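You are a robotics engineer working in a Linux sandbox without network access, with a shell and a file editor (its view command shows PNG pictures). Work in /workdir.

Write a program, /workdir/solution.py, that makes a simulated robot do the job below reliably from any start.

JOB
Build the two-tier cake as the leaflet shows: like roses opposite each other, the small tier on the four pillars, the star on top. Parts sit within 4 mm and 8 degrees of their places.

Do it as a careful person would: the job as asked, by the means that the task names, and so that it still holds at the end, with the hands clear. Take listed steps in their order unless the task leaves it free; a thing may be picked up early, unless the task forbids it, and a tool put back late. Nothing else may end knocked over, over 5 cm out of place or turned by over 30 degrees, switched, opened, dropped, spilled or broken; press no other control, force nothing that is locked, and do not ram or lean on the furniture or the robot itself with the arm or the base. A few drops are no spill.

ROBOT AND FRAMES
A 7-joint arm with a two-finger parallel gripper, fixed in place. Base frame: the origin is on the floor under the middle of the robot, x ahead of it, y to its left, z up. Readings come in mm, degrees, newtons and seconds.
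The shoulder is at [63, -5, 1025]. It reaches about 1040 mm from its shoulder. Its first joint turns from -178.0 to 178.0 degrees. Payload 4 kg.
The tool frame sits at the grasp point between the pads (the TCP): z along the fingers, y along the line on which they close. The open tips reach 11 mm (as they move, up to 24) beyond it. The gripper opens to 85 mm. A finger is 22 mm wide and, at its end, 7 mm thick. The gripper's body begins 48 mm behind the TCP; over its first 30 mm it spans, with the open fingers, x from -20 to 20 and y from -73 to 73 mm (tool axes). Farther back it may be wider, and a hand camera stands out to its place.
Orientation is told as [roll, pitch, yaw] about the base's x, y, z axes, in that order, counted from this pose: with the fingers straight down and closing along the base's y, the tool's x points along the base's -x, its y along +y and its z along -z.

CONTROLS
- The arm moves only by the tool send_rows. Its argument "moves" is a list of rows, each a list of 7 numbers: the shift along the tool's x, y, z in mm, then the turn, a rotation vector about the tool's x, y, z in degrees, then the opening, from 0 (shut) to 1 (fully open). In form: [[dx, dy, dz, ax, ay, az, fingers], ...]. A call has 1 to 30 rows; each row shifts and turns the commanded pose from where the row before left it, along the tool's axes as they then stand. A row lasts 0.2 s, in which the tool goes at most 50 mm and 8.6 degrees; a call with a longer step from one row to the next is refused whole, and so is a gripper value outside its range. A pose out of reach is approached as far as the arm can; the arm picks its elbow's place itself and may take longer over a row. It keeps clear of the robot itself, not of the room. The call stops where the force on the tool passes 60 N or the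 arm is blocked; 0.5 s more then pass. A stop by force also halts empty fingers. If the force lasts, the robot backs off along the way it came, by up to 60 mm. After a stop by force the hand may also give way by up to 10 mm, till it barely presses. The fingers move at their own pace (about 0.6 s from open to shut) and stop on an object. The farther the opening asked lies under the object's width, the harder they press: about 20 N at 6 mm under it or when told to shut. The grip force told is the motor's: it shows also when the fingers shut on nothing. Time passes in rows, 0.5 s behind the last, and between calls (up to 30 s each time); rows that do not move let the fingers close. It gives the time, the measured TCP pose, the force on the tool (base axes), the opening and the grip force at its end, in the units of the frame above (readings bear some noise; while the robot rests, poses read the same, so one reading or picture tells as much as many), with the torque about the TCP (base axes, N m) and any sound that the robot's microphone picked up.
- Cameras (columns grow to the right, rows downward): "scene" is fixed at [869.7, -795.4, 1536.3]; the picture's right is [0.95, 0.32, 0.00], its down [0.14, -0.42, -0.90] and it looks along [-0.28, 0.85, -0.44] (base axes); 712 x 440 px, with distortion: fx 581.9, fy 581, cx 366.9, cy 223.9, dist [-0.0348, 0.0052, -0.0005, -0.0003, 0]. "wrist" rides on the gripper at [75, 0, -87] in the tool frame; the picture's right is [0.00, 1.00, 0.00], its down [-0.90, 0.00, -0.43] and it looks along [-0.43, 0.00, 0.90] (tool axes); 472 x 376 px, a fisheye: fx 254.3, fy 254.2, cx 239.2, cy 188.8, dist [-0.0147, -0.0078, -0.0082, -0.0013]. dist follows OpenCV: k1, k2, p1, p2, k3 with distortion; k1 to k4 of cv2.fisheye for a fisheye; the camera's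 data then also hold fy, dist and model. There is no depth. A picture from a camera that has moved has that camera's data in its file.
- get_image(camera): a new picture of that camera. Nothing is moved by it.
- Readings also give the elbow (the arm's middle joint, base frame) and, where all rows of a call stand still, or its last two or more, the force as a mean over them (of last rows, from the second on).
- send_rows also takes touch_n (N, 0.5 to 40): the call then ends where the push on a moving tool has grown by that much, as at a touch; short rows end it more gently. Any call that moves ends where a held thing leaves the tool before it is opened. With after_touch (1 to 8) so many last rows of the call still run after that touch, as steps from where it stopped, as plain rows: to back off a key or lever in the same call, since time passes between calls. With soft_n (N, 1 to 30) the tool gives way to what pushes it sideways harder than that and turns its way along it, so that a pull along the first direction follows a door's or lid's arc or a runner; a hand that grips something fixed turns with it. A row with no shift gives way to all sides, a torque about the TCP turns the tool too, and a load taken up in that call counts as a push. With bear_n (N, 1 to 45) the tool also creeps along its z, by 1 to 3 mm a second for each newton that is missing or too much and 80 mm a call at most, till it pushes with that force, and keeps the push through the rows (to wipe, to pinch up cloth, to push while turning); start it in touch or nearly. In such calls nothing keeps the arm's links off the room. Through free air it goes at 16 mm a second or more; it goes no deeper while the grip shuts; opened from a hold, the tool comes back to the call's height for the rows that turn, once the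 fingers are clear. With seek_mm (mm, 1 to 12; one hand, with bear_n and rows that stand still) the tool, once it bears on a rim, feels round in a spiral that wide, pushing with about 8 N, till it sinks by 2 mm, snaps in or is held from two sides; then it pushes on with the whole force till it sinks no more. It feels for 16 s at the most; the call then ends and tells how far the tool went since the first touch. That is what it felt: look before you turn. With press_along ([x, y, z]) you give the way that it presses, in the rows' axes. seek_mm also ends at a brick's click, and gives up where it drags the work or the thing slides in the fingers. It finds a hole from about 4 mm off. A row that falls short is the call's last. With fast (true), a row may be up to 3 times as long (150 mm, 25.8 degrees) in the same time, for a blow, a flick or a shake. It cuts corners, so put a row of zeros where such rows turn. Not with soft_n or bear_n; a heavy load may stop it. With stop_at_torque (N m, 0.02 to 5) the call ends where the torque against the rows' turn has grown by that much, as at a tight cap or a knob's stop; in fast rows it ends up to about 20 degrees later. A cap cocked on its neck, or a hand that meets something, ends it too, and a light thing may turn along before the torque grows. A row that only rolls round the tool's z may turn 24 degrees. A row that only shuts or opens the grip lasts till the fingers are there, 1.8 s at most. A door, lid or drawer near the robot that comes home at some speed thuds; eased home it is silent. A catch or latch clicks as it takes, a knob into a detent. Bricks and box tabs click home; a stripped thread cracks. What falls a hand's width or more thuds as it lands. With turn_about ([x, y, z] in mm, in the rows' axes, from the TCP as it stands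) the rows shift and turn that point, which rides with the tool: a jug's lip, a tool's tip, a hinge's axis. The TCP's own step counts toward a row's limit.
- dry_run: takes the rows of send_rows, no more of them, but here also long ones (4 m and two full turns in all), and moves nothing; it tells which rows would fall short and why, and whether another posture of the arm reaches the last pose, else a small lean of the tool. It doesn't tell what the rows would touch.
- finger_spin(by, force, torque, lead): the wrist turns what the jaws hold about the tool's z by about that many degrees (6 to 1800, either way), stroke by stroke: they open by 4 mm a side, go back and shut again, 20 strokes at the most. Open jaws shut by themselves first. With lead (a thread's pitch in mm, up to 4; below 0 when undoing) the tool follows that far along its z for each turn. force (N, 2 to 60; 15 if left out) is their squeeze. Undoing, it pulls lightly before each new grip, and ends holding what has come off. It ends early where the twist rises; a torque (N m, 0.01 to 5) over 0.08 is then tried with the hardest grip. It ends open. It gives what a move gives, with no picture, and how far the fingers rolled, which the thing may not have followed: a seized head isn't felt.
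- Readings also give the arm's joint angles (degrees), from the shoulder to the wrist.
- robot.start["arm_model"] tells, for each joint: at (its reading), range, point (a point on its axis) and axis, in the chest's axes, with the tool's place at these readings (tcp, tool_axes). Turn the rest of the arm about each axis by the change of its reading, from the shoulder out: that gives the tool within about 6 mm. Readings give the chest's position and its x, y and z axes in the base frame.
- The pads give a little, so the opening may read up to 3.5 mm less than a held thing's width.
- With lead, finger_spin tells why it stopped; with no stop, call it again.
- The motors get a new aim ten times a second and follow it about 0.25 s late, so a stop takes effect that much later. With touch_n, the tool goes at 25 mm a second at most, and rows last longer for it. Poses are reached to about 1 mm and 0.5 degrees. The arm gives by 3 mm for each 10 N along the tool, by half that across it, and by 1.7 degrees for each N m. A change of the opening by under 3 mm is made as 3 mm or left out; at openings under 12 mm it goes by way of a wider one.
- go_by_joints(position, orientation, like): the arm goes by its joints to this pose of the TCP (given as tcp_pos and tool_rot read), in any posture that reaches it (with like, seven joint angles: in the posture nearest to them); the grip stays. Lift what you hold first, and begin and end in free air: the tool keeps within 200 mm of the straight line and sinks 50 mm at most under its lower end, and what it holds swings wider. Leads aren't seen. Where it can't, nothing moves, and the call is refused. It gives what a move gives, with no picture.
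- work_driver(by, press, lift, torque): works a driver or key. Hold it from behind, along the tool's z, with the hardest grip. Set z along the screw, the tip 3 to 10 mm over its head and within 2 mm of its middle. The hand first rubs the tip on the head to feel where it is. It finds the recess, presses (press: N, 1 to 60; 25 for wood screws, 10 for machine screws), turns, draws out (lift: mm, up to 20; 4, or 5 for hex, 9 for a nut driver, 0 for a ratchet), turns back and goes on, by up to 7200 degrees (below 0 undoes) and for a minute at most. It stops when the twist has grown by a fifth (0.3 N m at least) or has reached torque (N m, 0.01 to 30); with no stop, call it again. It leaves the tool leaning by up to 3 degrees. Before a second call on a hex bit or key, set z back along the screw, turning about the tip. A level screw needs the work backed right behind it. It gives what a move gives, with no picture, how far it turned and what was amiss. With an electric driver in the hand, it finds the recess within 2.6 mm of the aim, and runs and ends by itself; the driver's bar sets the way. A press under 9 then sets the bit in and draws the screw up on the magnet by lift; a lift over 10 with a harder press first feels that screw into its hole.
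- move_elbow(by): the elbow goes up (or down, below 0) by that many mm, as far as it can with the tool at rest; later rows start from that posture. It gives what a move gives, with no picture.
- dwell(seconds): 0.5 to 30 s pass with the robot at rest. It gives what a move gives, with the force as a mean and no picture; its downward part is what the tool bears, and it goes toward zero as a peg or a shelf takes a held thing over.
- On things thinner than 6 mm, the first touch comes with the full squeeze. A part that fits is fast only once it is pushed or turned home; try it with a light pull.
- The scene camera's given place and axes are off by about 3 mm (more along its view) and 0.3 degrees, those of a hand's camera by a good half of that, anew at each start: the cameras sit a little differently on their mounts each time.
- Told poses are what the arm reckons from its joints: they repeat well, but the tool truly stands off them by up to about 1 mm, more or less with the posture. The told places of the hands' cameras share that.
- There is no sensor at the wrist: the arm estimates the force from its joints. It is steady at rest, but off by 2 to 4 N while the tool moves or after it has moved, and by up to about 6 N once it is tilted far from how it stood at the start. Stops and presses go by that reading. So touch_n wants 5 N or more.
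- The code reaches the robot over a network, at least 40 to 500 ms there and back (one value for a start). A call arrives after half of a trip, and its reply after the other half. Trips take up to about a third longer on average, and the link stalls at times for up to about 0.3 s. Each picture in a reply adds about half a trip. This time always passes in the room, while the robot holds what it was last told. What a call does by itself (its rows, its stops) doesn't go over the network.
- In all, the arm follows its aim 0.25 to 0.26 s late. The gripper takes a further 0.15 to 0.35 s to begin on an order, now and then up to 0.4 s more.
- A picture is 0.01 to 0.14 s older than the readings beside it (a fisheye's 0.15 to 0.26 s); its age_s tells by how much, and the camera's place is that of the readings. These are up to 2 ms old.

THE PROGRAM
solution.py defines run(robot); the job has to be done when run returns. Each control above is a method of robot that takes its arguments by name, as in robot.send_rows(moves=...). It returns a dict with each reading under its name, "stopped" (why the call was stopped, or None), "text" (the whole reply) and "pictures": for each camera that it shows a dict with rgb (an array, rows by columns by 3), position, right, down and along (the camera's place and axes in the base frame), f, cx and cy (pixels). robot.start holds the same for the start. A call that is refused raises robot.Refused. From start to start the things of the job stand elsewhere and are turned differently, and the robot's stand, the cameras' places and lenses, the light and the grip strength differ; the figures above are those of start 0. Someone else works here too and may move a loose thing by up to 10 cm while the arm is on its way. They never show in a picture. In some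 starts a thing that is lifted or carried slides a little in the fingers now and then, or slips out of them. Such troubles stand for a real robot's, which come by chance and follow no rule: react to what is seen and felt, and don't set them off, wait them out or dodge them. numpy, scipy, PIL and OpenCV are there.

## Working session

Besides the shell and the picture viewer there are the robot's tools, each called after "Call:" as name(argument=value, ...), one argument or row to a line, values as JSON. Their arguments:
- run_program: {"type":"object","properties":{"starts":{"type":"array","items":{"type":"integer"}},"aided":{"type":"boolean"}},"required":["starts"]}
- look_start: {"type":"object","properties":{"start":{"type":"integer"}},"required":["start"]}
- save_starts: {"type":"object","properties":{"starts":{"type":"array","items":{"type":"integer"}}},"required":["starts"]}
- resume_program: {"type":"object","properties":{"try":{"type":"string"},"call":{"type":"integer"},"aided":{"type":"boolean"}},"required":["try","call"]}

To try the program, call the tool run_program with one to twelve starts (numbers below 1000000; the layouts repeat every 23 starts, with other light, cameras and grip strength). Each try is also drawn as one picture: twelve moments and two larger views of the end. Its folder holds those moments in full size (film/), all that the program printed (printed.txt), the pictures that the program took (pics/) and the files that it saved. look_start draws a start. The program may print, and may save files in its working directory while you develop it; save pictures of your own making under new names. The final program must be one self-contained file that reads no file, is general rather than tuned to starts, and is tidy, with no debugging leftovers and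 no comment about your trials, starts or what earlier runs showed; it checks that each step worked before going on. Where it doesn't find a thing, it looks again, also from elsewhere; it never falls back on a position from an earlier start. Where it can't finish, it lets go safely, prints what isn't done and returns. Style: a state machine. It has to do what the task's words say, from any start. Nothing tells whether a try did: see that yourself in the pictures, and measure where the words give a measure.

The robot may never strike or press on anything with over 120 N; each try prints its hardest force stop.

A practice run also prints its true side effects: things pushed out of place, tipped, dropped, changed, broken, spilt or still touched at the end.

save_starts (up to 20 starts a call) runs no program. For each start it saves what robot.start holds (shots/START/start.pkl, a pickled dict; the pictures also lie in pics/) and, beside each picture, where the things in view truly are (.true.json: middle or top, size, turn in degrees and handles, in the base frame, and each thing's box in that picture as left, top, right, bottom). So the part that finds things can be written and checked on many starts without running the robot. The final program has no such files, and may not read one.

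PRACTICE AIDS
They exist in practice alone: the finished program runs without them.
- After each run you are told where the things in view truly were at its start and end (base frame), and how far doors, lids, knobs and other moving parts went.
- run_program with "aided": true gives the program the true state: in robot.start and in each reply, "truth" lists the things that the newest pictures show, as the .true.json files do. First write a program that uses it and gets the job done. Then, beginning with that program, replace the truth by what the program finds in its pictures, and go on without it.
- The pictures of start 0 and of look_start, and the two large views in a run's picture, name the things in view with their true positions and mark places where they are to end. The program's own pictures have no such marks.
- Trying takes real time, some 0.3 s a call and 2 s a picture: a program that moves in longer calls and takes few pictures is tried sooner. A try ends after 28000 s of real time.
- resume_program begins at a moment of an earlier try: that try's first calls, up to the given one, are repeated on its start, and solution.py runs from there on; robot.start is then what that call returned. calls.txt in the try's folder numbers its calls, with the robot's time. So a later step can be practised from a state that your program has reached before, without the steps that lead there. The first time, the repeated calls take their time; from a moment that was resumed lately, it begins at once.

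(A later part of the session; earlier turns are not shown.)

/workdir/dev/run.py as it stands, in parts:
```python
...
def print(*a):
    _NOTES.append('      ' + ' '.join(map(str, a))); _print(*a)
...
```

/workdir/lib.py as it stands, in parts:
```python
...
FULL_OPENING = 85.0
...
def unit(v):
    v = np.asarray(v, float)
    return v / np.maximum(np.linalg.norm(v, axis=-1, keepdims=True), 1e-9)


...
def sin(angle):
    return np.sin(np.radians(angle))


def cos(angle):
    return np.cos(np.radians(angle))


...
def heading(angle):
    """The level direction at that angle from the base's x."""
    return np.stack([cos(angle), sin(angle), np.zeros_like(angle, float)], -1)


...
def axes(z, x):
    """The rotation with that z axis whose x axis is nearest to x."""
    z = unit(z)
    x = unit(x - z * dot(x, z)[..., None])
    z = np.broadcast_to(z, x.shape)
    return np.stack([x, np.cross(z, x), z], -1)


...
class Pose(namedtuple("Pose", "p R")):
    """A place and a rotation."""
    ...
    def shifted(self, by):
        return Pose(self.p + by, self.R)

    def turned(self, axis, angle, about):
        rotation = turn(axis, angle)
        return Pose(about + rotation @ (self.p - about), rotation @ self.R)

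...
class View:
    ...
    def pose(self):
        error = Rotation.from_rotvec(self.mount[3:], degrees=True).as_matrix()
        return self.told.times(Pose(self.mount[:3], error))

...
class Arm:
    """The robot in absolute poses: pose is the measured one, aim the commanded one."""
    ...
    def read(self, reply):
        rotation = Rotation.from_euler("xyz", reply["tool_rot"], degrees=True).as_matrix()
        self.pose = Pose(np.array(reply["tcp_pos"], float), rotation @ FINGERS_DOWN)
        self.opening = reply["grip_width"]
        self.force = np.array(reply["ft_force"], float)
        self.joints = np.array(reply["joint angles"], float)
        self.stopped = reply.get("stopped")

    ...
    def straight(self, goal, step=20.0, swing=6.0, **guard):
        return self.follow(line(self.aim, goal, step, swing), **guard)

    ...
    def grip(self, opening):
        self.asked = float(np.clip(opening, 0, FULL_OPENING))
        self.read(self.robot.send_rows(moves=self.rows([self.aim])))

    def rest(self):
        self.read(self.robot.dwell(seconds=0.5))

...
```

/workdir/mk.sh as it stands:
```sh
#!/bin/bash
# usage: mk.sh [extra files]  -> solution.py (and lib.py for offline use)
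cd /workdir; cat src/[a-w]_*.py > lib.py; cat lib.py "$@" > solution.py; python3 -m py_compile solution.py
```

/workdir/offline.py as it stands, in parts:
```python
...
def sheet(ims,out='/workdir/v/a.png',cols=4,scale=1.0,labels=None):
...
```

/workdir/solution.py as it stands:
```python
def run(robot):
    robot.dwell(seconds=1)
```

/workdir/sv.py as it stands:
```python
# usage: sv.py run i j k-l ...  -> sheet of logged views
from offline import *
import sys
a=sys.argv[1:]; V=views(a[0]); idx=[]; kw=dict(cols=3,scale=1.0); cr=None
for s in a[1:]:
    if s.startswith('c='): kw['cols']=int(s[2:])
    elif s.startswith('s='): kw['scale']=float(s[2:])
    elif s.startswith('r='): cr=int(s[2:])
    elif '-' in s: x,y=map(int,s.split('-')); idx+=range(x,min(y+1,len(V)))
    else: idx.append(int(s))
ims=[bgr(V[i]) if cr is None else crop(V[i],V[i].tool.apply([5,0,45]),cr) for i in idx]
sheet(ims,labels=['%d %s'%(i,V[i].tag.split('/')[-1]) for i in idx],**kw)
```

```bash
cd /workdir && awk '$1>=174 && $1<=203' runs/012_start0/moves.txt | sed 's/ j=\[[^]]*\]//; s/"joints allow[^"]*"//' | cut -c1-260; python3 sv.py 012 57-65 c=3 s=1.3
```

```text
175 send_rows n=8 {} t=210.0 p=[251.4, 435.8, 1028.1] r=[-9.4, 16.9, -111.9] F=[-1.0, -0.6, 0.8] T=[0.04, -0.13, -0.1] w=85.0 g=0.0 None []
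177 send_rows n=1 {} t=212.5 p=[251.5, 435.6, 1028.5] r=[-9.6, 17.2, -112.0] F=[-1.6, -0.2, 0.7] T=[-0.03, -0.17, -0.14] w=41.7 g=0.0 None ['mean force: [-1.47, -0.28, 0.78]', ]
179 send_rows n=30 {} t=219.5 p=[291.8, 387.4, 976.3] r=[81.3, -9.5, 11.1] F=[-3.5, -4.7, -0.5] T=[0.14, 0.24, -0.55] w=41.7 g=0.0 None []
180 send_rows n=4 {} t=220.8 p=[293.8, 385.1, 917.1] r=[81.1, -0.1, 2.9] F=[-3.8, -0.7, -0.5] T=[-0.04, 0.15, -0.54] w=41.7 g=0.1 None []
182 send_rows n=10 {'touch_n': 7} t=223.4 p=[292.0, 429.5, 916.7] r=[81.0, -0.1, 2.9] F=[-2.9, -4.3, -2.1] T=[-0.03, 0.05, -0.45] w=42.1 g=0.7 None []
184 send_rows n=1 {} t=224.7 p=[291.9, 429.3, 917.2] r=[81.0, -0.1, 2.9] F=[-3.0, -4.0, -2.5] T=[0.01, 0.05, -0.46] w=32.4 g=0.7 None ['mean force: [-2.99, -3.99, -2.38]', ]
185 send_rows n=1 {} t=225.8 p=[292.0, 429.1, 916.9] r=[81.0, -0.2, 2.9] F=[-2.9, -4.0, -2.4] T=[0.02, 0.07, -0.45] w=22.6 g=1.0 None ['mean force: [-2.95, -3.91, -2.4]', ]
186 send_rows n=1 {} t=226.8 p=[292.0, 429.0, 916.7] r=[81.0, -0.2, 2.9] F=[-3.0, -3.8, -2.3] T=[0.01, 0.05, -0.46] w=13.3 g=0.5 None ['mean force: [-2.96, -3.85, -2.35]', ]
187 send_rows n=1 {} t=227.9 p=[291.3, 430.0, 917.4] r=[80.9, -0.2, 2.5] F=[-3.8, -2.8, -1.1] T=[-0.01, 0.08, -0.49] w=3.9 g=17.7 None ['mean force: [-3.37, -3.29, -1.73]', ]
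189 send_rows n=7 {} t=230.0 p=[292.1, 427.3, 939.6] r=[89.8, 0.2, 2.5] F=[-3.4, -2.7, -5.5] T=[-0.08, 0.07, -0.56] w=3.5 g=16.8 None []
192 send_rows n=13 {} t=233.8 p=[511.8, 300.7, 1018.8] r=[90.2, -0.1, 6.5] F=[-1.4, -4.4, -4.4] T=[-0.34, 0.04, -0.11] w=3.5 g=16.7 None []
194 send_rows n=6 {} t=235.6 p=[512.3, 300.6, 999.9] r=[90.3, -0.1, 6.4] F=[-1.3, -2.2, -3.5] T=[-0.48, 0.09, -0.11] w=3.5 g=16.9 None []
196 send_rows n=9 {'touch_n': 6} t=238.1 p=[512.5, 300.4, 985.1] r=[90.4, 0.0, 6.3] F=[-1.5, -4.4, -3.4] T=[-0.16, 0.08, -0.19] w=3.5 g=16.3 None []
198 send_rows n=1 {} t=239.6 p=[512.3, 301.0, 984.7] r=[89.9, -0.1, 6.8] F=[-2.4, -2.1, -2.1] T=[0.13, 0.24, -0.3] w=14.0 g=0.1 None ['mean force: [-2.25, -2.65, -2.5]', ]
200 send_rows n=10 {} t=242.2 p=[518.4, 250.7, 985.4] r=[89.9, -0.2, 6.8] F=[-2.2, -1.1, -0.7] T=[-0.09, 0.44, -0.37] w=14.0 g=0.0 None []
202 send_rows n=1 {} t=243.9 p=[518.3, 250.8, 985.3] r=[89.9, -0.1, 6.8] F=[-2.2, -1.0, -0.7] T=[-0.1, 0.43, -0.38] w=85.0 g=0.0 None ['mean force: [-2.16, -1.05, -0.72]', ]
```

View /workdir/v/a.png

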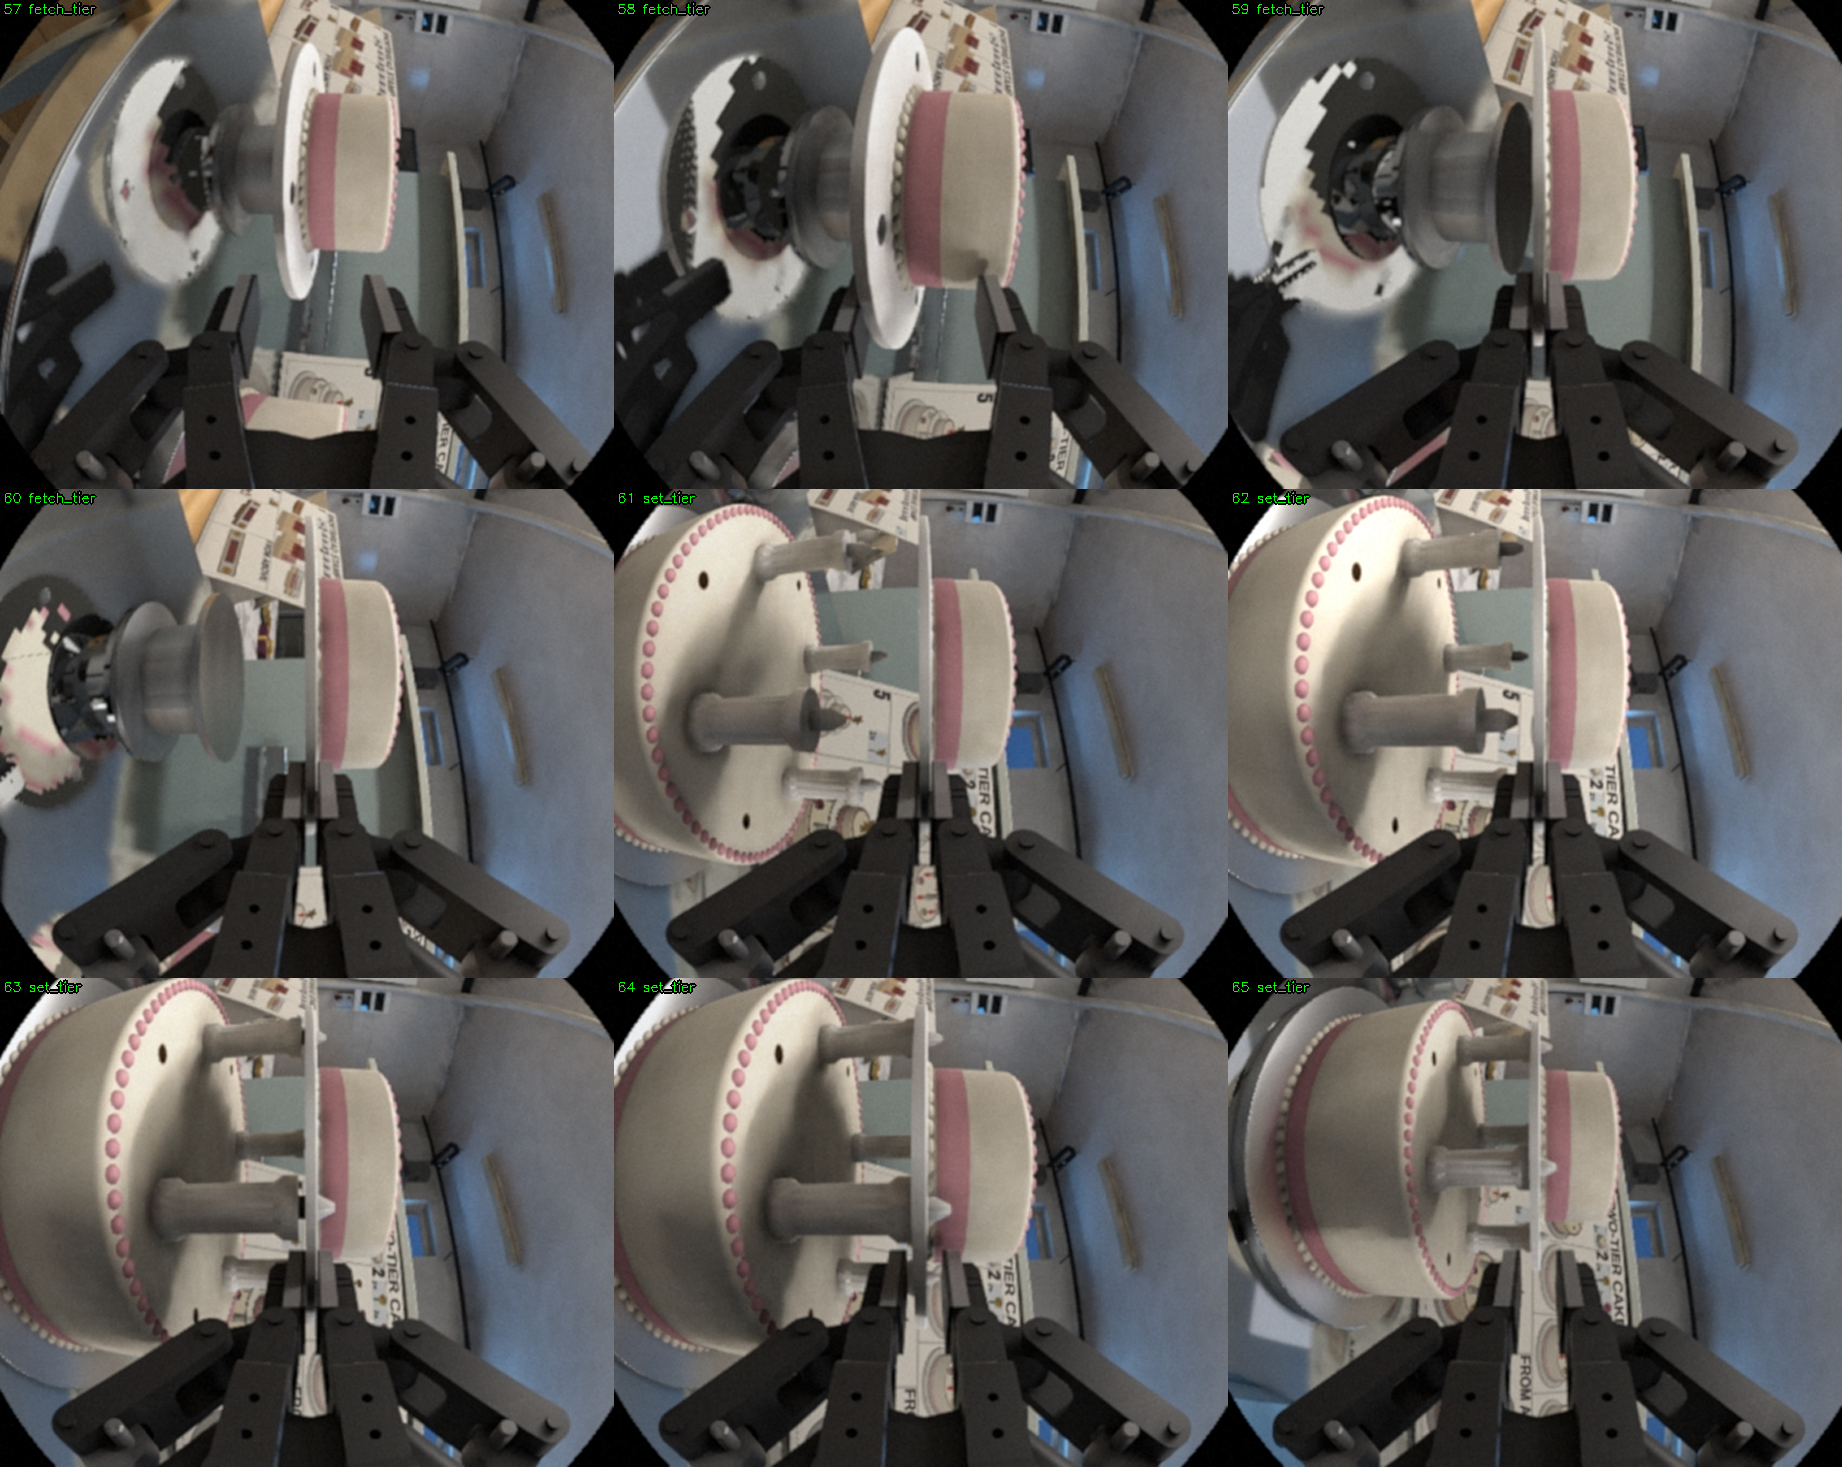

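Call:
resume_program(
  try="012_start0",
  call=183,
)

```text
start 0: the program ran to its end; ended at 225 s after 1 calls; force stops 0; side effects: tc upper is still touched; picture: runs/014_start0/film.png
truly, at the start (base frame, mm): large cake tier middle [472.0, 375.0, 891.0], turned -41.0 degrees; small cake tier middle [256.0, 503.0, 921.0], turned -45.0 degrees; cake pillar middle [559.0, 201.0, 920.0], turned -45.0 degrees; pink sugar rose middle [568.0, 54.0, 863.0], turned -121.0 degrees; cake pillar middle [595.0, 164.0, 920.0], turned -45.0 degrees; pink sugar rose middle [688.0, 231.0, 863.0], turned -135.0 degrees; cake pillar middle [682.0, 80.0, 920.0], turned -45.0 degrees; yellow sugar rose middle [714.0, 163.0, 863.0], turned 116.0 degrees; cake pillar middle [717.0, 42.0, 920.0], turned -45.0 degrees; yellow sugar rose middle [659.0, 16.0, 880.0], turned -45.0 degrees; star topper middle [638.0, 120.0, 904.0], turned -45.0 degrees
truly, at the end (base frame, mm): large cake tier middle [472.0, 374.0, 891.0], turned -41.0 degrees; small cake tier middle [256.0, 505.0, 921.0], turned -45.0 degrees; cake pillar middle [467.0, 440.0, 927.0], turned -15.0 degrees; pink sugar rose middle [568.0, 54.0, 863.0], turned -121.0 degrees; cake pillar middle [537.0, 379.0, 927.0], turned -86.0 degrees; pink sugar rose middle [688.0, 231.0, 863.0], turned -135.0 degrees; cake pillar middle [406.0, 369.0, 927.0], turned 5.0 degrees; yellow sugar rose middle [714.0, 163.0, 863.0], turned 116.0 degrees; cake pillar middle [476.0, 308.0, 927.0], turned -5.0 degrees; yellow sugar rose middle [659.0, 16.0, 880.0], turned -45.0 degrees; star topper middle [638.0, 120.0, 904.0], turned -45.0 degrees; cake leaflet middle [701.0, 517.0, 983.0], turned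 -41.0 degrees; stamp frame middle [25.0, 711.0, 755.0], turned 45.0 degrees
```

Call:
resume_program(
  try="012_start0",
  call=188,
)

```text
start 0: the program ran to its end; ended at 230 s after 1 calls; force stops 0; side effects: tc upper broken; tc upper is still touched; picture: runs/015_start0/film.png
truly, at the start (base frame, mm): large cake tier middle [472.0, 375.0, 891.0], turned -41.0 degrees; small cake tier middle [256.0, 503.0, 921.0], turned -45.0 degrees; cake pillar middle [559.0, 201.0, 920.0], turned -45.0 degrees; pink sugar rose middle [568.0, 54.0, 863.0], turned -121.0 degrees; cake pillar middle [595.0, 164.0, 920.0], turned -45.0 degrees; pink sugar rose middle [688.0, 231.0, 863.0], turned -135.0 degrees; cake pillar middle [682.0, 80.0, 920.0], turned -45.0 degrees; yellow sugar rose middle [714.0, 163.0, 863.0], turned 116.0 degrees; cake pillar middle [717.0, 42.0, 920.0], turned -45.0 degrees; yellow sugar rose middle [659.0, 16.0, 880.0], turned -45.0 degrees; star topper middle [638.0, 120.0, 904.0], turned -45.0 degrees
truly, at the end (base frame, mm): large cake tier middle [472.0, 374.0, 891.0], turned -41.0 degrees; small cake tier middle [255.0, 513.0, 927.0], turned -44.0 degrees; cake pillar middle [467.0, 440.0, 927.0], turned -15.0 degrees; pink sugar rose middle [568.0, 54.0, 863.0], turned -121.0 degrees; cake pillar middle [537.0, 379.0, 927.0], turned -86.0 degrees; pink sugar rose middle [688.0, 231.0, 863.0], turned -135.0 degrees; cake pillar middle [406.0, 369.0, 927.0], turned 5.0 degrees; yellow sugar rose middle [714.0, 163.0, 863.0], turned 116.0 degrees; cake pillar middle [476.0, 308.0, 927.0], turned -5.0 degrees; yellow sugar rose middle [659.0, 16.0, 880.0], turned -45.0 degrees; star topper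 middle [638.0, 120.0, 904.0], turned -45.0 degrees; cake leaflet middle [701.0, 517.0, 983.0], turned -41.0 degrees; stamp frame middle [25.0, 711.0, 755.0], turned 45.0 degrees
```

```bash
cd /workdir && cat > dev/x1.py <<'EOF'
class RawArm(Arm):
    def __init__(self, robot):
        self.robot = robot; self.read(robot.start); self.aim = self.pose; self.asked = min(self.opening, FULL_OPENING)
def run(robot):
    arm = RawArm(robot); arm.asked = 42
    way = unit(arm.aim.axis * [1, 1, 0])
    arm.straight(arm.aim.shifted(36 * way), step=5.0)
    robot.get_image(camera='wrist')
    for o in (32, 22, 13, 0):
        arm.grip(o); print(arm.opening, arm.force)
    robot.get_image(camera='wrist')
    up = arm.aim.turned(np.cross(Z, way), -9, arm.aim.p + 120 * way).shifted(40 * Z)
    arm.straight(up, step=4.0, swing=1.5)
    robot.get_image(camera='wrist')
    arm.rest(); arm.rest(); print(arm.opening, arm.force)
    print([t for t in (lambda t: t['things'] if isinstance(t, dict) else t)(robot.get_image(camera='wrist')['truth']) if 'small' in t['name']])
EOF
./mk.sh dev/x1.py
```

```text
(no output)
```

Call:
resume_program(
  try="012_start0",
  call=180,
  aided=true,
)

```text
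start 0: the program ran to its end; ended at 232 s after 12 calls; force stops 0; side effects: tc upper broken; tc upper is still touched; picture: runs/016_start0/film.png
truly, at the start (base frame, mm): large cake tier middle [472.0, 375.0, 891.0], turned -41.0 degrees; small cake tier middle [256.0, 503.0, 921.0], turned -45.0 degrees; cake pillar middle [559.0, 201.0, 920.0], turned -45.0 degrees; pink sugar rose middle [568.0, 54.0, 863.0], turned -121.0 degrees; cake pillar middle [595.0, 164.0, 920.0], turned -45.0 degrees; pink sugar rose middle [688.0, 231.0, 863.0], turned -135.0 degrees; cake pillar middle [682.0, 80.0, 920.0], turned -45.0 degrees; yellow sugar rose middle [714.0, 163.0, 863.0], turned 116.0 degrees; cake pillar middle [717.0, 42.0, 920.0], turned -45.0 degrees; yellow sugar rose middle [659.0, 16.0, 880.0], turned -45.0 degrees; star topper middle [638.0, 120.0, 904.0], turned -45.0 degrees
truly, at the end (base frame, mm): large cake tier middle [472.0, 374.0, 891.0], turned -41.0 degrees; small cake tier middle [255.0, 514.0, 939.0], turned -44.0 degrees; cake pillar middle [467.0, 440.0, 927.0], turned -15.0 degrees; pink sugar rose middle [568.0, 54.0, 863.0], turned -121.0 degrees; cake pillar middle [537.0, 379.0, 927.0], turned -86.0 degrees; pink sugar rose middle [688.0, 231.0, 863.0], turned -135.0 degrees; cake pillar middle [406.0, 369.0, 927.0], turned 5.0 degrees; yellow sugar rose middle [714.0, 163.0, 863.0], turned 116.0 degrees; cake pillar middle [476.0, 308.0, 927.0], turned -5.0 degrees; yellow sugar rose middle [659.0, 16.0, 880.0], turned -45.0 degrees; star topper middle [638.0, 120.0, 904.0], turned -45.0 degrees; cake leaflet middle [701.0, 517.0, 983.0], turned -41.0 degrees; stamp frame middle [25.0, 711.0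, 755.0], turned 45.0 degrees
32.0 [-3.2 -3.6 -2.5]
22.2 [-3.3 -3.4 -2.4]
13.7 [-3.8 -3.2 -2.6]
3.9 [-3.7 -2.7 -1.5]
5.9 [-2.2 -1.4 -5.7]
[{'name': 'small cake tier', 'centre': [255.0, 514.0, 939.0], 'size': [164.0, 164.0, 52.0], 'yaw': -44.0, 'tilt': 17, 'foot_top_z': [881.0, 997.0]}]
```

```bash
cd /workdir && ls runs/016_start0/pics; python3 -c "
from offline import *
fs=sorted(glob.glob('runs/016_start0/pics/*wrist.png'))
sheet([cv2.imread(f) for f in fs],cols=2,scale=2)"
```

```text
211_wrist.json
211_wrist.png
216_wrist.json
216_wrist.png
218_wrist.json
218_wrist.png
222_wrist.json
222_wrist.png
```

View /workdir/v/a.png

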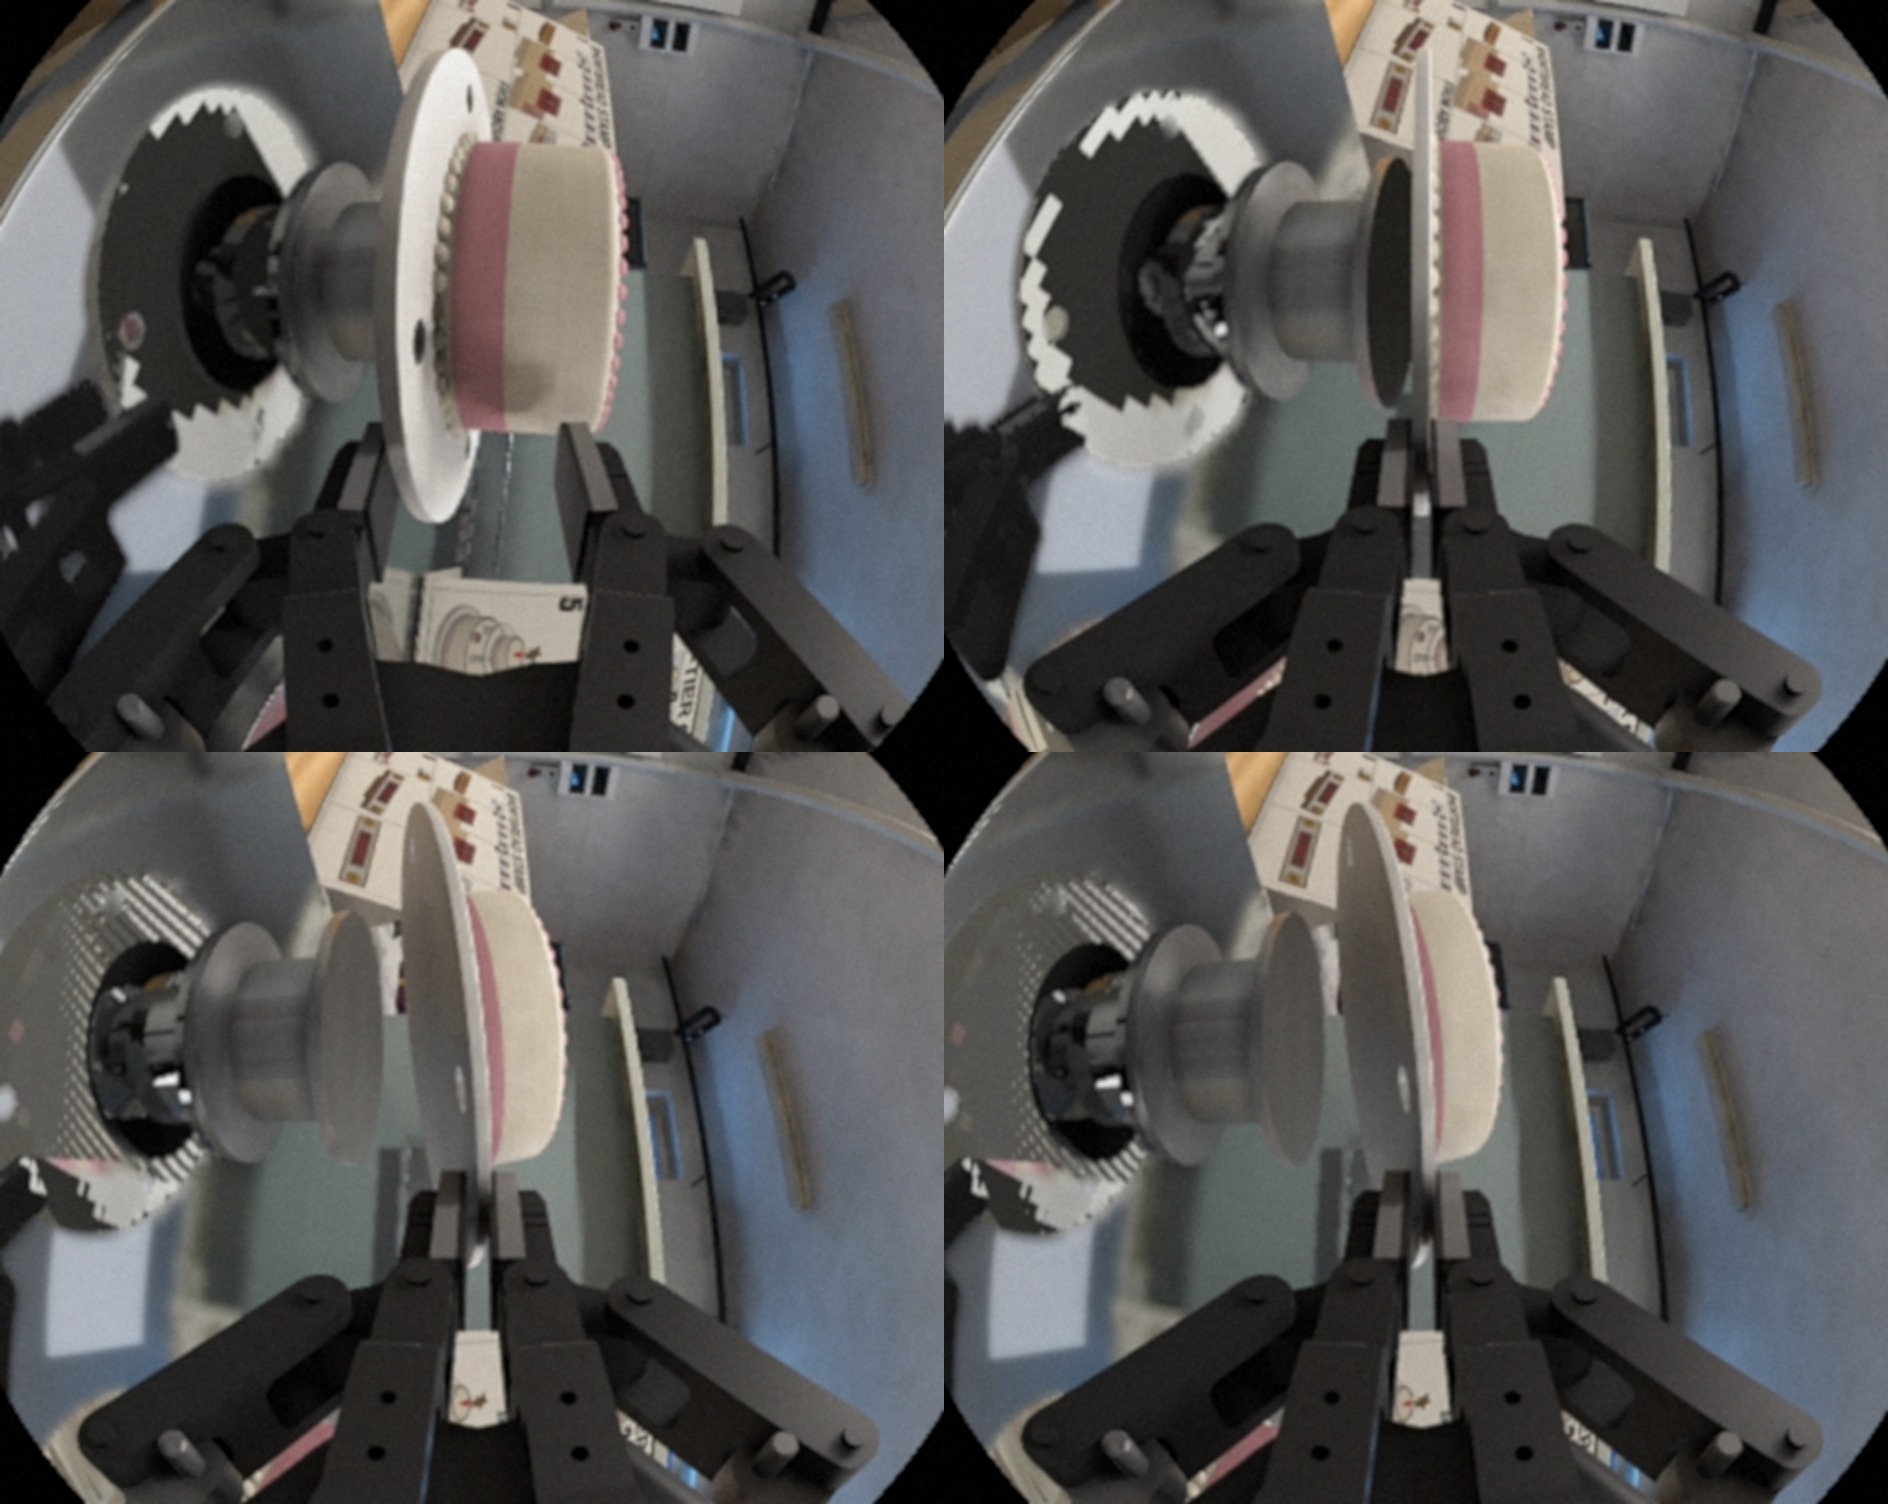

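```bash
cd /workdir && cat > dev/x0.py <<'EOF'
np.set_printoptions(precision=1, suppress=True, linewidth=200)
class RawArm(Arm):
    def __init__(self, robot):
        self.robot = robot; self.read(robot.start); self.aim = self.pose; self.asked = min(self.opening, FULL_OPENING)
    def read(self, reply):
        Arm.read(self, reply); self.reply = reply
    def tell(self, tag, what='small'):
        o = self.robot.get_image(camera='wrist'); t = o.get('truth') or []
        t = t['things'] if isinstance(t, dict) else t
        print(tag, self.pose.p, 'w', self.opening, 'g', self.reply['grip_force'], 'F', self.force, self.reply['ft_torque'], self.stopped, [(x['centre'], x['yaw'], x['tilt']) for x in t if what in x['name']])
EOF
cat > dev/x1.py <<'EOF'
def run(robot):
    arm = RawArm(robot); arm.asked = 42
    way = unit(arm.aim.axis * [1, 1, 0])
    arm.straight(arm.aim.shifted(36 * way), step=5.0)
    arm.tell('in')
    for o in (32, 22, 13, 4.5):
        arm.grip(o); arm.tell(o)
EOF
./mk.sh dev/x0.py dev/x1.py
```

```text
(no output)
```

Call:
resume_program(
  try="012_start0",
  call=180,
  aided=true,
)

```text
start 0: the program ran to its end; ended at 228 s after 10 calls; force stops 0; side effects: tc upper is still touched; picture: runs/017_start0/film.png
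truly, at the start (base frame, mm): large cake tier middle [472.0, 375.0, 891.0], turned -41.0 degrees; small cake tier middle [256.0, 503.0, 921.0], turned -45.0 degrees; cake pillar middle [559.0, 201.0, 920.0], turned -45.0 degrees; pink sugar rose middle [568.0, 54.0, 863.0], turned -121.0 degrees; cake pillar middle [595.0, 164.0, 920.0], turned -45.0 degrees; pink sugar rose middle [688.0, 231.0, 863.0], turned -135.0 degrees; cake pillar middle [682.0, 80.0, 920.0], turned -45.0 degrees; yellow sugar rose middle [714.0, 163.0, 863.0], turned 116.0 degrees; cake pillar middle [717.0, 42.0, 920.0], turned -45.0 degrees; yellow sugar rose middle [659.0, 16.0, 880.0], turned -45.0 degrees; star topper middle [638.0, 120.0, 904.0], turned -45.0 degrees
truly, at the end (base frame, mm): large cake tier middle [472.0, 374.0, 891.0], turned -41.0 degrees; small cake tier middle [255.0, 510.0, 927.0], turned -44.0 degrees; cake pillar middle [467.0, 440.0, 927.0], turned -15.0 degrees; pink sugar rose middle [568.0, 54.0, 863.0], turned -121.0 degrees; cake pillar middle [537.0, 379.0, 927.0], turned -86.0 degrees; pink sugar rose middle [688.0, 231.0, 863.0], turned -135.0 degrees; cake pillar middle [406.0, 369.0, 927.0], turned 5.0 degrees; yellow sugar rose middle [714.0, 163.0, 863.0], turned 116.0 degrees; cake pillar middle [476.0, 308.0, 927.0], turned -5.0 degrees; yellow sugar rose middle [659.0, 16.0, 880.0], turned -45.0 degrees; star topper middle [638.0, 120.0, 904.0], turned -45.0 degrees; cake leaflet middle [701.0, 517.0, 983.0], turned -41.0 degrees; stamp frame middle [25.0, 711.0, 755.0], turned 45.0 degrees
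in [292.2 420.3 917. ] w 41.7 g 0.0 F [-3.1 -2.9 -1.1] [0.1, 0.12, -0.5] None [([256.0, 503.0, 921.0], -45.0, 0)]
32 [292.4 420.  916.7] w 32.0 g 0.9 F [-3.3 -3.6 -2.5] [0.09, 0.11, -0.58] None [([256.0, 505.0, 922.0], -45.0, 2)]
22 [292.4 419.9 916.5] w 22.2 g 1.0 F [-3.3 -3.4 -2.4] [0.11, 0.11, -0.57] None [([255.0, 507.0, 924.0], -45.0, 4)]
13 [292.4 419.8 917.4] w 13.7 g 1.0 F [-3.7 -3.2 -2.7] [0.14, 0.04, -0.58] None [([255.0, 509.0, 925.0], -44.0, 6)]
4.5 [292.3 419.9 916.9] w 4.7 g 3.3 F [-3.7 -2.9 -1.6] [0.13, 0.05, -0.59] None [([255.0, 510.0, 927.0], -44.0, 8)]
```

```bash
cd /workdir && cat > dev/x1.py <<'EOF'
def run(robot):
    arm = RawArm(robot); arm.asked = 42
    way = unit(arm.aim.axis * [1, 1, 0])
    arm.straight(arm.aim.shifted(39 * way), step=5.0)
    for o in (32, 22, 13, 3.3):
        arm.grip(o); arm.tell(o)
    arm.rest(); arm.tell('rest')
    up = arm.aim.turned(np.cross(Z, way), -9, arm.aim.p + 120 * way).shifted(10 * Z)
    arm.straight(up, step=2.0, swing=1.0); arm.tell('up')
    arm.rest(); arm.tell('rest')
EOF
./mk.sh dev/x0.py dev/x1.py
```

```text
(no output)
```

Call:
resume_program(
  try="012_start0",
  call=180,
  aided=true,
)

```text
start 0: the program ran to its end; ended at 233 s after 15 calls; force stops 0; side effects: tc upper broken; tc upper is still touched; picture: runs/018_start0/film.png
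truly, at the start (base frame, mm): large cake tier middle [472.0, 375.0, 891.0], turned -41.0 degrees; small cake tier middle [256.0, 503.0, 921.0], turned -45.0 degrees; cake pillar middle [559.0, 201.0, 920.0], turned -45.0 degrees; pink sugar rose middle [568.0, 54.0, 863.0], turned -121.0 degrees; cake pillar middle [595.0, 164.0, 920.0], turned -45.0 degrees; pink sugar rose middle [688.0, 231.0, 863.0], turned -135.0 degrees; cake pillar middle [682.0, 80.0, 920.0], turned -45.0 degrees; yellow sugar rose middle [714.0, 163.0, 863.0], turned 116.0 degrees; cake pillar middle [717.0, 42.0, 920.0], turned -45.0 degrees; yellow sugar rose middle [659.0, 16.0, 880.0], turned -45.0 degrees; star topper middle [638.0, 120.0, 904.0], turned -45.0 degrees
truly, at the end (base frame, mm): large cake tier middle [472.0, 374.0, 891.0], turned -41.0 degrees; small cake tier middle [255.0, 511.0, 929.0], turned -45.0 degrees; cake pillar middle [467.0, 440.0, 927.0], turned -15.0 degrees; pink sugar rose middle [568.0, 54.0, 863.0], turned -121.0 degrees; cake pillar middle [537.0, 379.0, 927.0], turned -86.0 degrees; pink sugar rose middle [688.0, 231.0, 863.0], turned -135.0 degrees; cake pillar middle [406.0, 369.0, 927.0], turned 5.0 degrees; yellow sugar rose middle [714.0, 163.0, 863.0], turned 116.0 degrees; cake pillar middle [476.0, 308.0, 927.0], turned -5.0 degrees; yellow sugar rose middle [659.0, 16.0, 880.0], turned -45.0 degrees; star topper middle [638.0, 120.0, 904.0], turned -45.0 degrees; cake leaflet middle [701.0, 517.0, 983.0], turned -41.0 degrees; stamp frame middle [25.0, 711.0, 755.0], turned 45.0 degrees
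32 [292.7 423.2 916.7] w 32.0 g 0.7 F [-3.3 -3.5 -2.4] [0.1, 0.08, -0.59] None [([256.0, 506.0, 922.0], -45.0, 2)]
22 [292.6 423.3 917.4] w 22.2 g 1.0 F [-3.2 -3.3 -2.4] [0.14, 0.14, -0.56] None [([255.0, 508.0, 924.0], -45.0, 5)]
13 [292.7 423.1 917.1] w 13.7 g 0.7 F [-3.5 -3.1 -1.9] [0.05, 0.12, -0.59] None [([255.0, 509.0, 926.0], -44.0, 6)]
3.3 [292.  424.3 916.8] w 3.9 g 16.6 F [-4.1 -2.7 -1.1] [0.1, 0.11, -0.66] None [([255.0, 511.0, 926.0], -44.0, 9)]
rest [292.  424.3 916.9] w 3.5 g 16.7 F [-4.2 -2.7 -1.1] [0.11, 0.12, -0.64] None [([255.0, 511.0, 926.0], -44.0, 9)]
up [291.9 424.3 911. ] w 3.9 g 17.3 F [-3.9 -2.   3.6] [-0.81, 0.18, -0.46] None [([255.0, 511.0, 929.0], -45.0, 4)]
rest [291.9 424.3 911.1] w 3.9 g 16.6 F [-3.9 -2.3  3.9] [-0.87, 0.19, -0.47] None [([255.0, 511.0, 929.0], -45.0, 4)]
```

```bash
cd /workdir && cat > dev/x1.py <<'EOF'
def run(robot):
    arm = RawArm(robot); arm.asked = 42
    way = unit(arm.aim.axis * [1, 1, 0])
    arm.straight(arm.aim.shifted(41 * way), step=5.0)
    for o in (22, 13):
        arm.grip(o)
    arm.straight(arm.aim.shifted(3 * way), step=2.0); arm.tell('in')
    arm.grip(4.6); arm.tell('4.6')
    for k in range(4):
        up = arm.aim.turned(np.cross(Z, way), -3, arm.aim.p).shifted(5 * Z)
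        arm.straight(up, step=1.0, swing=1.0); arm.rest(); arm.tell('up')
    arm.rest(); arm.tell('rest')
EOF
./mk.sh dev/x0.py dev/x1.py
```

```text
(no output)
```

Call:
resume_program(
  try="012_start0",
  call=180,
  aided=true,
)

```text
start 0: the program ran to its end; ended at 241 s after 21 calls; force stops 0; side effects: tc upper broken; tc upper is still touched; picture: runs/019_start0/film.png
truly, at the start (base frame, mm): large cake tier middle [472.0, 375.0, 891.0], turned -41.0 degrees; small cake tier middle [256.0, 503.0, 921.0], turned -45.0 degrees; cake pillar middle [559.0, 201.0, 920.0], turned -45.0 degrees; pink sugar rose middle [568.0, 54.0, 863.0], turned -121.0 degrees; cake pillar middle [595.0, 164.0, 920.0], turned -45.0 degrees; pink sugar rose middle [688.0, 231.0, 863.0], turned -135.0 degrees; cake pillar middle [682.0, 80.0, 920.0], turned -45.0 degrees; yellow sugar rose middle [714.0, 163.0, 863.0], turned 116.0 degrees; cake pillar middle [717.0, 42.0, 920.0], turned -45.0 degrees; yellow sugar rose middle [659.0, 16.0, 880.0], turned -45.0 degrees; star topper middle [638.0, 120.0, 904.0], turned -45.0 degrees
truly, at the end (base frame, mm): large cake tier middle [472.0, 374.0, 891.0], turned -41.0 degrees; small cake tier middle [255.0, 509.0, 963.0], turned -45.0 degrees; cake pillar middle [467.0, 440.0, 927.0], turned -15.0 degrees; pink sugar rose middle [568.0, 54.0, 863.0], turned -121.0 degrees; cake pillar middle [537.0, 379.0, 927.0], turned -86.0 degrees; pink sugar rose middle [688.0, 231.0, 863.0], turned -135.0 degrees; cake pillar middle [406.0, 369.0, 927.0], turned 5.0 degrees; yellow sugar rose middle [714.0, 163.0, 863.0], turned 116.0 degrees; cake pillar middle [476.0, 308.0, 927.0],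 turned -5.0 degrees; yellow sugar rose middle [659.0, 16.0, 880.0], turned -45.0 degrees; star topper middle [638.0, 120.0, 904.0], turned -45.0 degrees; cake leaflet middle [701.0, 517.0, 983.0], turned -41.0 degrees; stamp frame middle [25.0, 711.0, 755.0], turned 45.0 degrees
in [291.6 428.3 916.6] w 13.3 g 0.8 F [-3.2 -3.3 -1.8] [-0.02, 0.05, -0.4] None [([254.0, 511.0, 925.0], -44.0, 6)]
4.6 [291.7 428.3 916.3] w 3.9 g 17.6 F [-3.1 -3.2 -0.7] [-0.01, 0.03, -0.38] None [([255.0, 513.0, 926.0], -44.0, 9)]
up [292.5 429.2 921.1] w 3.5 g 16.8 F [-3.2 -2.  -3.5] [-0.36, 0.1, -0.45] None [([256.0, 513.0, 934.0], -44.0, 8)]
up [292.2 428.9 927.2] w 3.5 g 16.8 F [-3.4 -2.3 -5.9] [-0.05, 0.12, -0.49] None [([255.0, 512.0, 944.0], -45.0, 4)]
up [292.2 429.1 931.4] w 3.5 g 16.9 F [-2.3 -1.5 -5. ] [-0.34, 0.14, -0.34] None [([256.0, 511.0, 953.0], -45.0, 1)]
up [292.1 428.4 936.4] w 3.5 g 17.2 F [-2.9 -1.  -5. ] [-0.19, 0.24, -0.37] None [([255.0, 509.0, 963.0], -45.0, 2)]
rest [292.1 428.4 936.3] w 3.5 g 16.7 F [-2.9 -1.  -5. ] [-0.18, 0.22, -0.37] None [([255.0, 509.0, 963.0], -45.0, 2)]
```

```bash
cd /workdir && cat > dev/x1.py <<'EOF'
def run(robot):
    arm = RawArm(robot); arm.asked = 42
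    way = unit(arm.aim.axis * [1, 1, 0])
    arm.straight(arm.aim.shifted(41 * way), step=5.0)
    for o in (22, 13):
        arm.grip(o)
    arm.straight(arm.aim.shifted(3 * way), step=2.0); arm.tell('in')
    arm.grip(7); arm.tell('7')
    for k in range(6):
        up = arm.aim.turned(np.cross(Z, way), -3, arm.aim.p).shifted(4 * Z)
        arm.straight(up, step=1.0, swing=1.0); arm.rest(); arm.tell('up')
    arm.rest(); arm.tell('rest')
EOF
./mk.sh dev/x0.py dev/x1.py
```

```text
(no output)
```

Call:
resume_program(
  try="012_start0",
  call=180,
  aided=true,
)

```text
start 0: the program ran to its end; ended at 246 s after 27 calls; force stops 0; side effects: tc upper is still touched; picture: runs/020_start0/film.png
truly, at the start (base frame, mm): large cake tier middle [472.0, 375.0, 891.0], turned -41.0 degrees; small cake tier middle [256.0, 503.0, 921.0], turned -45.0 degrees; cake pillar middle [559.0, 201.0, 920.0], turned -45.0 degrees; pink sugar rose middle [568.0, 54.0, 863.0], turned -121.0 degrees; cake pillar middle [595.0, 164.0, 920.0], turned -45.0 degrees; pink sugar rose middle [688.0, 231.0, 863.0], turned -135.0 degrees; cake pillar middle [682.0, 80.0, 920.0], turned -45.0 degrees; yellow sugar rose middle [714.0, 163.0, 863.0], turned 116.0 degrees; cake pillar middle [717.0, 42.0, 920.0], turned -45.0 degrees; yellow sugar rose middle [659.0, 16.0, 880.0], turned -45.0 degrees; star topper middle [638.0, 120.0, 904.0], turned -45.0 degrees
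truly, at the end (base frame, mm): large cake tier middle [472.0, 374.0, 891.0], turned -41.0 degrees; small cake tier middle [253.0, 517.0, 933.0], turned -42.0 degrees; cake pillar middle [467.0, 440.0, 927.0], turned -15.0 degrees; pink sugar rose middle [568.0, 54.0, 863.0], turned -121.0 degrees; cake pillar middle [537.0, 379.0, 927.0], turned -86.0 degrees; pink sugar rose middle [688.0, 231.0, 863.0], turned -135.0 degrees; cake pillar middle [406.0, 369.0, 927.0], turned 5.0 degrees; yellow sugar rose middle [714.0, 163.0, 863.0], turned 116.0 degrees; cake pillar middle [476.0, 308.0, 927.0], turned -5.0 degrees; yellow sugar rose middle [659.0, 16.0, 880.0], turned -45.0 degrees; star topper middle [638.0, 120.0, 904.0], turned -45.0 degrees; cake leaflet middle [701.0, 517.0, 983.0], turned -41.0 degrees; stamp frame middle [25.0, 711.0, 755.0], turned 45.0 degrees
in [291.6 428.3 916.6] w 13.3 g 0.8 F [-3.2 -3.3 -1.8] [-0.02, 0.05, -0.4] None [([254.0, 511.0, 925.0], -44.0, 6)]
7 [291.7 428.2 916.4] w 7.0 g 0.7 F [-3.  -3.4 -1.7] [0.0, 0.04, -0.4] None [([254.0, 512.0, 926.0], -44.0, 8)]
up [291.9 428.7 920.6] w 7.0 g 0.3 F [-2.3 -1.9 -1.8] [0.02, 0.14, -0.29] None [([253.0, 514.0, 928.0], -44.0, 11)]
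up [292.  428.7 924.7] w 8.2 g 2.3 F [-2.9 -1.3 -3.7] [0.08, 0.17, -0.26] None [([253.0, 515.0, 929.0], -44.0, 14)]
up [291.7 429.  928.5] w 8.6 g 5.0 F [-2.7 -1.7 -2.5] [-0.3, 0.14, -0.41] None [([253.0, 516.0, 930.0], -43.0, 17)]
up [291.5 428.7 932.3] w 9.8 g 7.0 F [-3.2 -0.4 -3.3] [-0.11, 0.18, -0.37] None [([253.0, 517.0, 931.0], -43.0, 20)]
up [291.8 429.  936.5] w 10.9 g 10.6 F [-2.8 -0.2 -3.9] [-0.21, 0.26, -0.44] None [([253.0, 517.0, 932.0], -43.0, 24)]
up [291.8 428.8 939.9] w 11.7 g 12.1 F [-1.7 -1.7 -4. ] [-0.32, 0.18, -0.13] None [([253.0, 517.0, 933.0], -42.0, 26)]
rest [291.9 428.8 939.8] w 11.7 g 12.1 F [-1.6 -1.7 -4. ] [-0.32, 0.2, -0.12] None [([253.0, 517.0, 933.0], -42.0, 26)]
```

```bash
cd /workdir && cat >> dev/x0.py <<'EOF'
    def tier(self):
        t = self.robot.get_image(camera='wrist')['truth']; t = t['things'] if isinstance(t, dict) else t
        return [x for x in t if 'small' in x['name']][0]
def face(arm, head, r, pitch, z, centre):
    way = heading(np.array(float(head))); fwd = way * cos(pitch) - Z * sin(pitch)
    return Pose(np.r_[centre[:2], z] - r * way - 24 * fwd, axes(fwd, arm.aim.R[:, 0])), way
EOF
cat > dev/x1.py <<'EOF'
def run(robot):
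    arm = RawArm(robot); arm.asked = 42
    c = np.array([256., 503.])
    g, way = face(arm, 110, 95, 9, 913, c); arm.straight(g, step=8.0, swing=3)
    g, way = face(arm, 110, 62, 9, 913, c); arm.straight(g, step=5.0); arm.tell('in')
    for o in (32, 22, 13):
        arm.grip(o)
    arm.tell('13')
    g, way = face(arm, 110, 51, 9, 913, c); arm.straight(g, step=2.0); arm.tell('in')
    arm.grip(6.2); arm.tell('6')
    for k in range(6):
        up = arm.aim.turned(np.cross(Z, way), -2.5 if k < 4 else 0, arm.aim.p).shifted(5 * Z)
        arm.straight(up, step=1.0, swing=1.0); arm.rest(); arm.tell('up')
    arm.rest(); arm.tell('rest')
EOF
./mk.sh dev/x0.py dev/x1.py
```

```text
(no output)
```

Call:
resume_program(
  try="012_start0",
  call=180,
  aided=true,
)

```text
start 0: the program ran to its end; ended at 251 s after 31 calls; force stops 0; side effects: tc upper is still touched; picture: runs/021_start0/film.png
truly, at the start (base frame, mm): large cake tier middle [472.0, 375.0, 891.0], turned -41.0 degrees; small cake tier middle [256.0, 503.0, 921.0], turned -45.0 degrees; cake pillar middle [559.0, 201.0, 920.0], turned -45.0 degrees; pink sugar rose middle [568.0, 54.0, 863.0], turned -121.0 degrees; cake pillar middle [595.0, 164.0, 920.0], turned -45.0 degrees; pink sugar rose middle [688.0, 231.0, 863.0], turned -135.0 degrees; cake pillar middle [682.0, 80.0, 920.0], turned -45.0 degrees; yellow sugar rose middle [714.0, 163.0, 863.0], turned 116.0 degrees; cake pillar middle [717.0, 42.0, 920.0], turned -45.0 degrees; yellow sugar rose middle [659.0, 16.0, 880.0], turned -45.0 degrees; star topper middle [638.0, 120.0, 904.0], turned -45.0 degrees
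truly, at the end (base frame, mm): large cake tier middle [472.0, 374.0, 891.0], turned -41.0 degrees; small cake tier middle [254.0, 521.0, 939.0], turned -44.0 degrees; cake pillar middle [467.0, 440.0, 927.0], turned -15.0 degrees; pink sugar rose middle [568.0, 54.0, 863.0], turned -121.0 degrees; cake pillar middle [537.0, 379.0, 927.0], turned -86.0 degrees; pink sugar rose middle [688.0, 231.0, 863.0], turned -135.0 degrees; cake pillar middle [406.0, 369.0, 927.0], turned 5.0 degrees; yellow sugar rose middle [714.0, 163.0, 863.0], turned 116.0 degrees; cake pillar middle [476.0, 308.0, 927.0], turned -5.0 degrees; yellow sugar rose middle [659.0, 16.0, 880.0], turned -45.0 degrees; star topper middle [638.0, 120.0, 904.0], turned -45.0 degrees; cake leaflet middle [701.0, 517.0, 983.0], turned -41.0 degrees; stamp frame middle [25.0, 711.0, 755.0], turned 45.0 degrees
in [285.6 423.2 916.4] w 41.7 g 0.0 F [-1.6 -2.1 -2.8] [0.33, 0.16, -0.25] None [([256.0, 503.0, 921.0], -45.0, 0)]
13 [285.6 422.4 915.9] w 13.7 g 0.8 F [-1.8 -2.5 -3.8] [0.31, 0.19, -0.27] None [([255.0, 509.0, 925.0], -45.0, 6)]
in [282.2 433.6 915.9] w 13.7 g 0.4 F [-1.7 -2.3 -3.3] [0.38, 0.19, -0.29] None [([253.0, 515.0, 925.0], -46.0, 7)]
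6 [282.3 433.5 915.7] w 5.5 g 1.0 F [-1.6 -2.5 -3.2] [0.36, 0.18, -0.31] None [([253.0, 516.0, 926.0], -45.0, 8)]
up [282.3 433.2 921. ] w 5.9 g 1.5 F [-0.7 -1.8 -3.8] [0.27, 0.19, -0.2] None [([253.0, 518.0, 928.0], -45.0, 12)]
up [282.9 433.5 926. ] w 7.4 g 3.3 F [-1.6 -1.  -2.5] [0.16, 0.18, -0.3] None [([254.0, 519.0, 929.0], -45.0, 15)]
up [282.4 433.8 931. ] w 9.0 g 7.8 F [-2.1 -2.4 -5.6] [0.15, 0.24, -0.29] None [([253.0, 520.0, 930.0], -45.0, 19)]
up [282.7 433.9 935.7] w 10.1 g 9.8 F [-1.6 -1.1 -5.3] [-0.04, 0.35, -0.37] None [([253.0, 521.0, 931.0], -44.0, 22)]
up [283.1 433.5 940.9] w 10.5 g 12.2 F [-2.9 -1.6 -6.8] [0.11, 0.3, -0.49] None [([253.0, 521.0, 934.0], -44.0, 24)]
up [283.2 433.6 945.9] w 10.5 g 12.4 F [-1.9 -0.8 -6.7] [0.22, 0.3, -0.28] None [([253.0, 521.0, 939.0], -44.0, 24)]
rest [283.2 433.6 946. ] w 10.5 g 12.0 F [-1.9 -0.8 -6.8] [0.23, 0.3, -0.29] None [([254.0, 521.0, 939.0], -44.0, 24)]
```

```bash
cd /workdir && python3 -c "
from offline import *
fs=sorted(glob.glob('runs/021_start0/pics/*wrist.png'))
sheet([cv2.imread(fs[i])[100:376,100:380] for i in (0,2,3,5,7,10)],cols=3,scale=2.2)"
```

```text
(no output)
```

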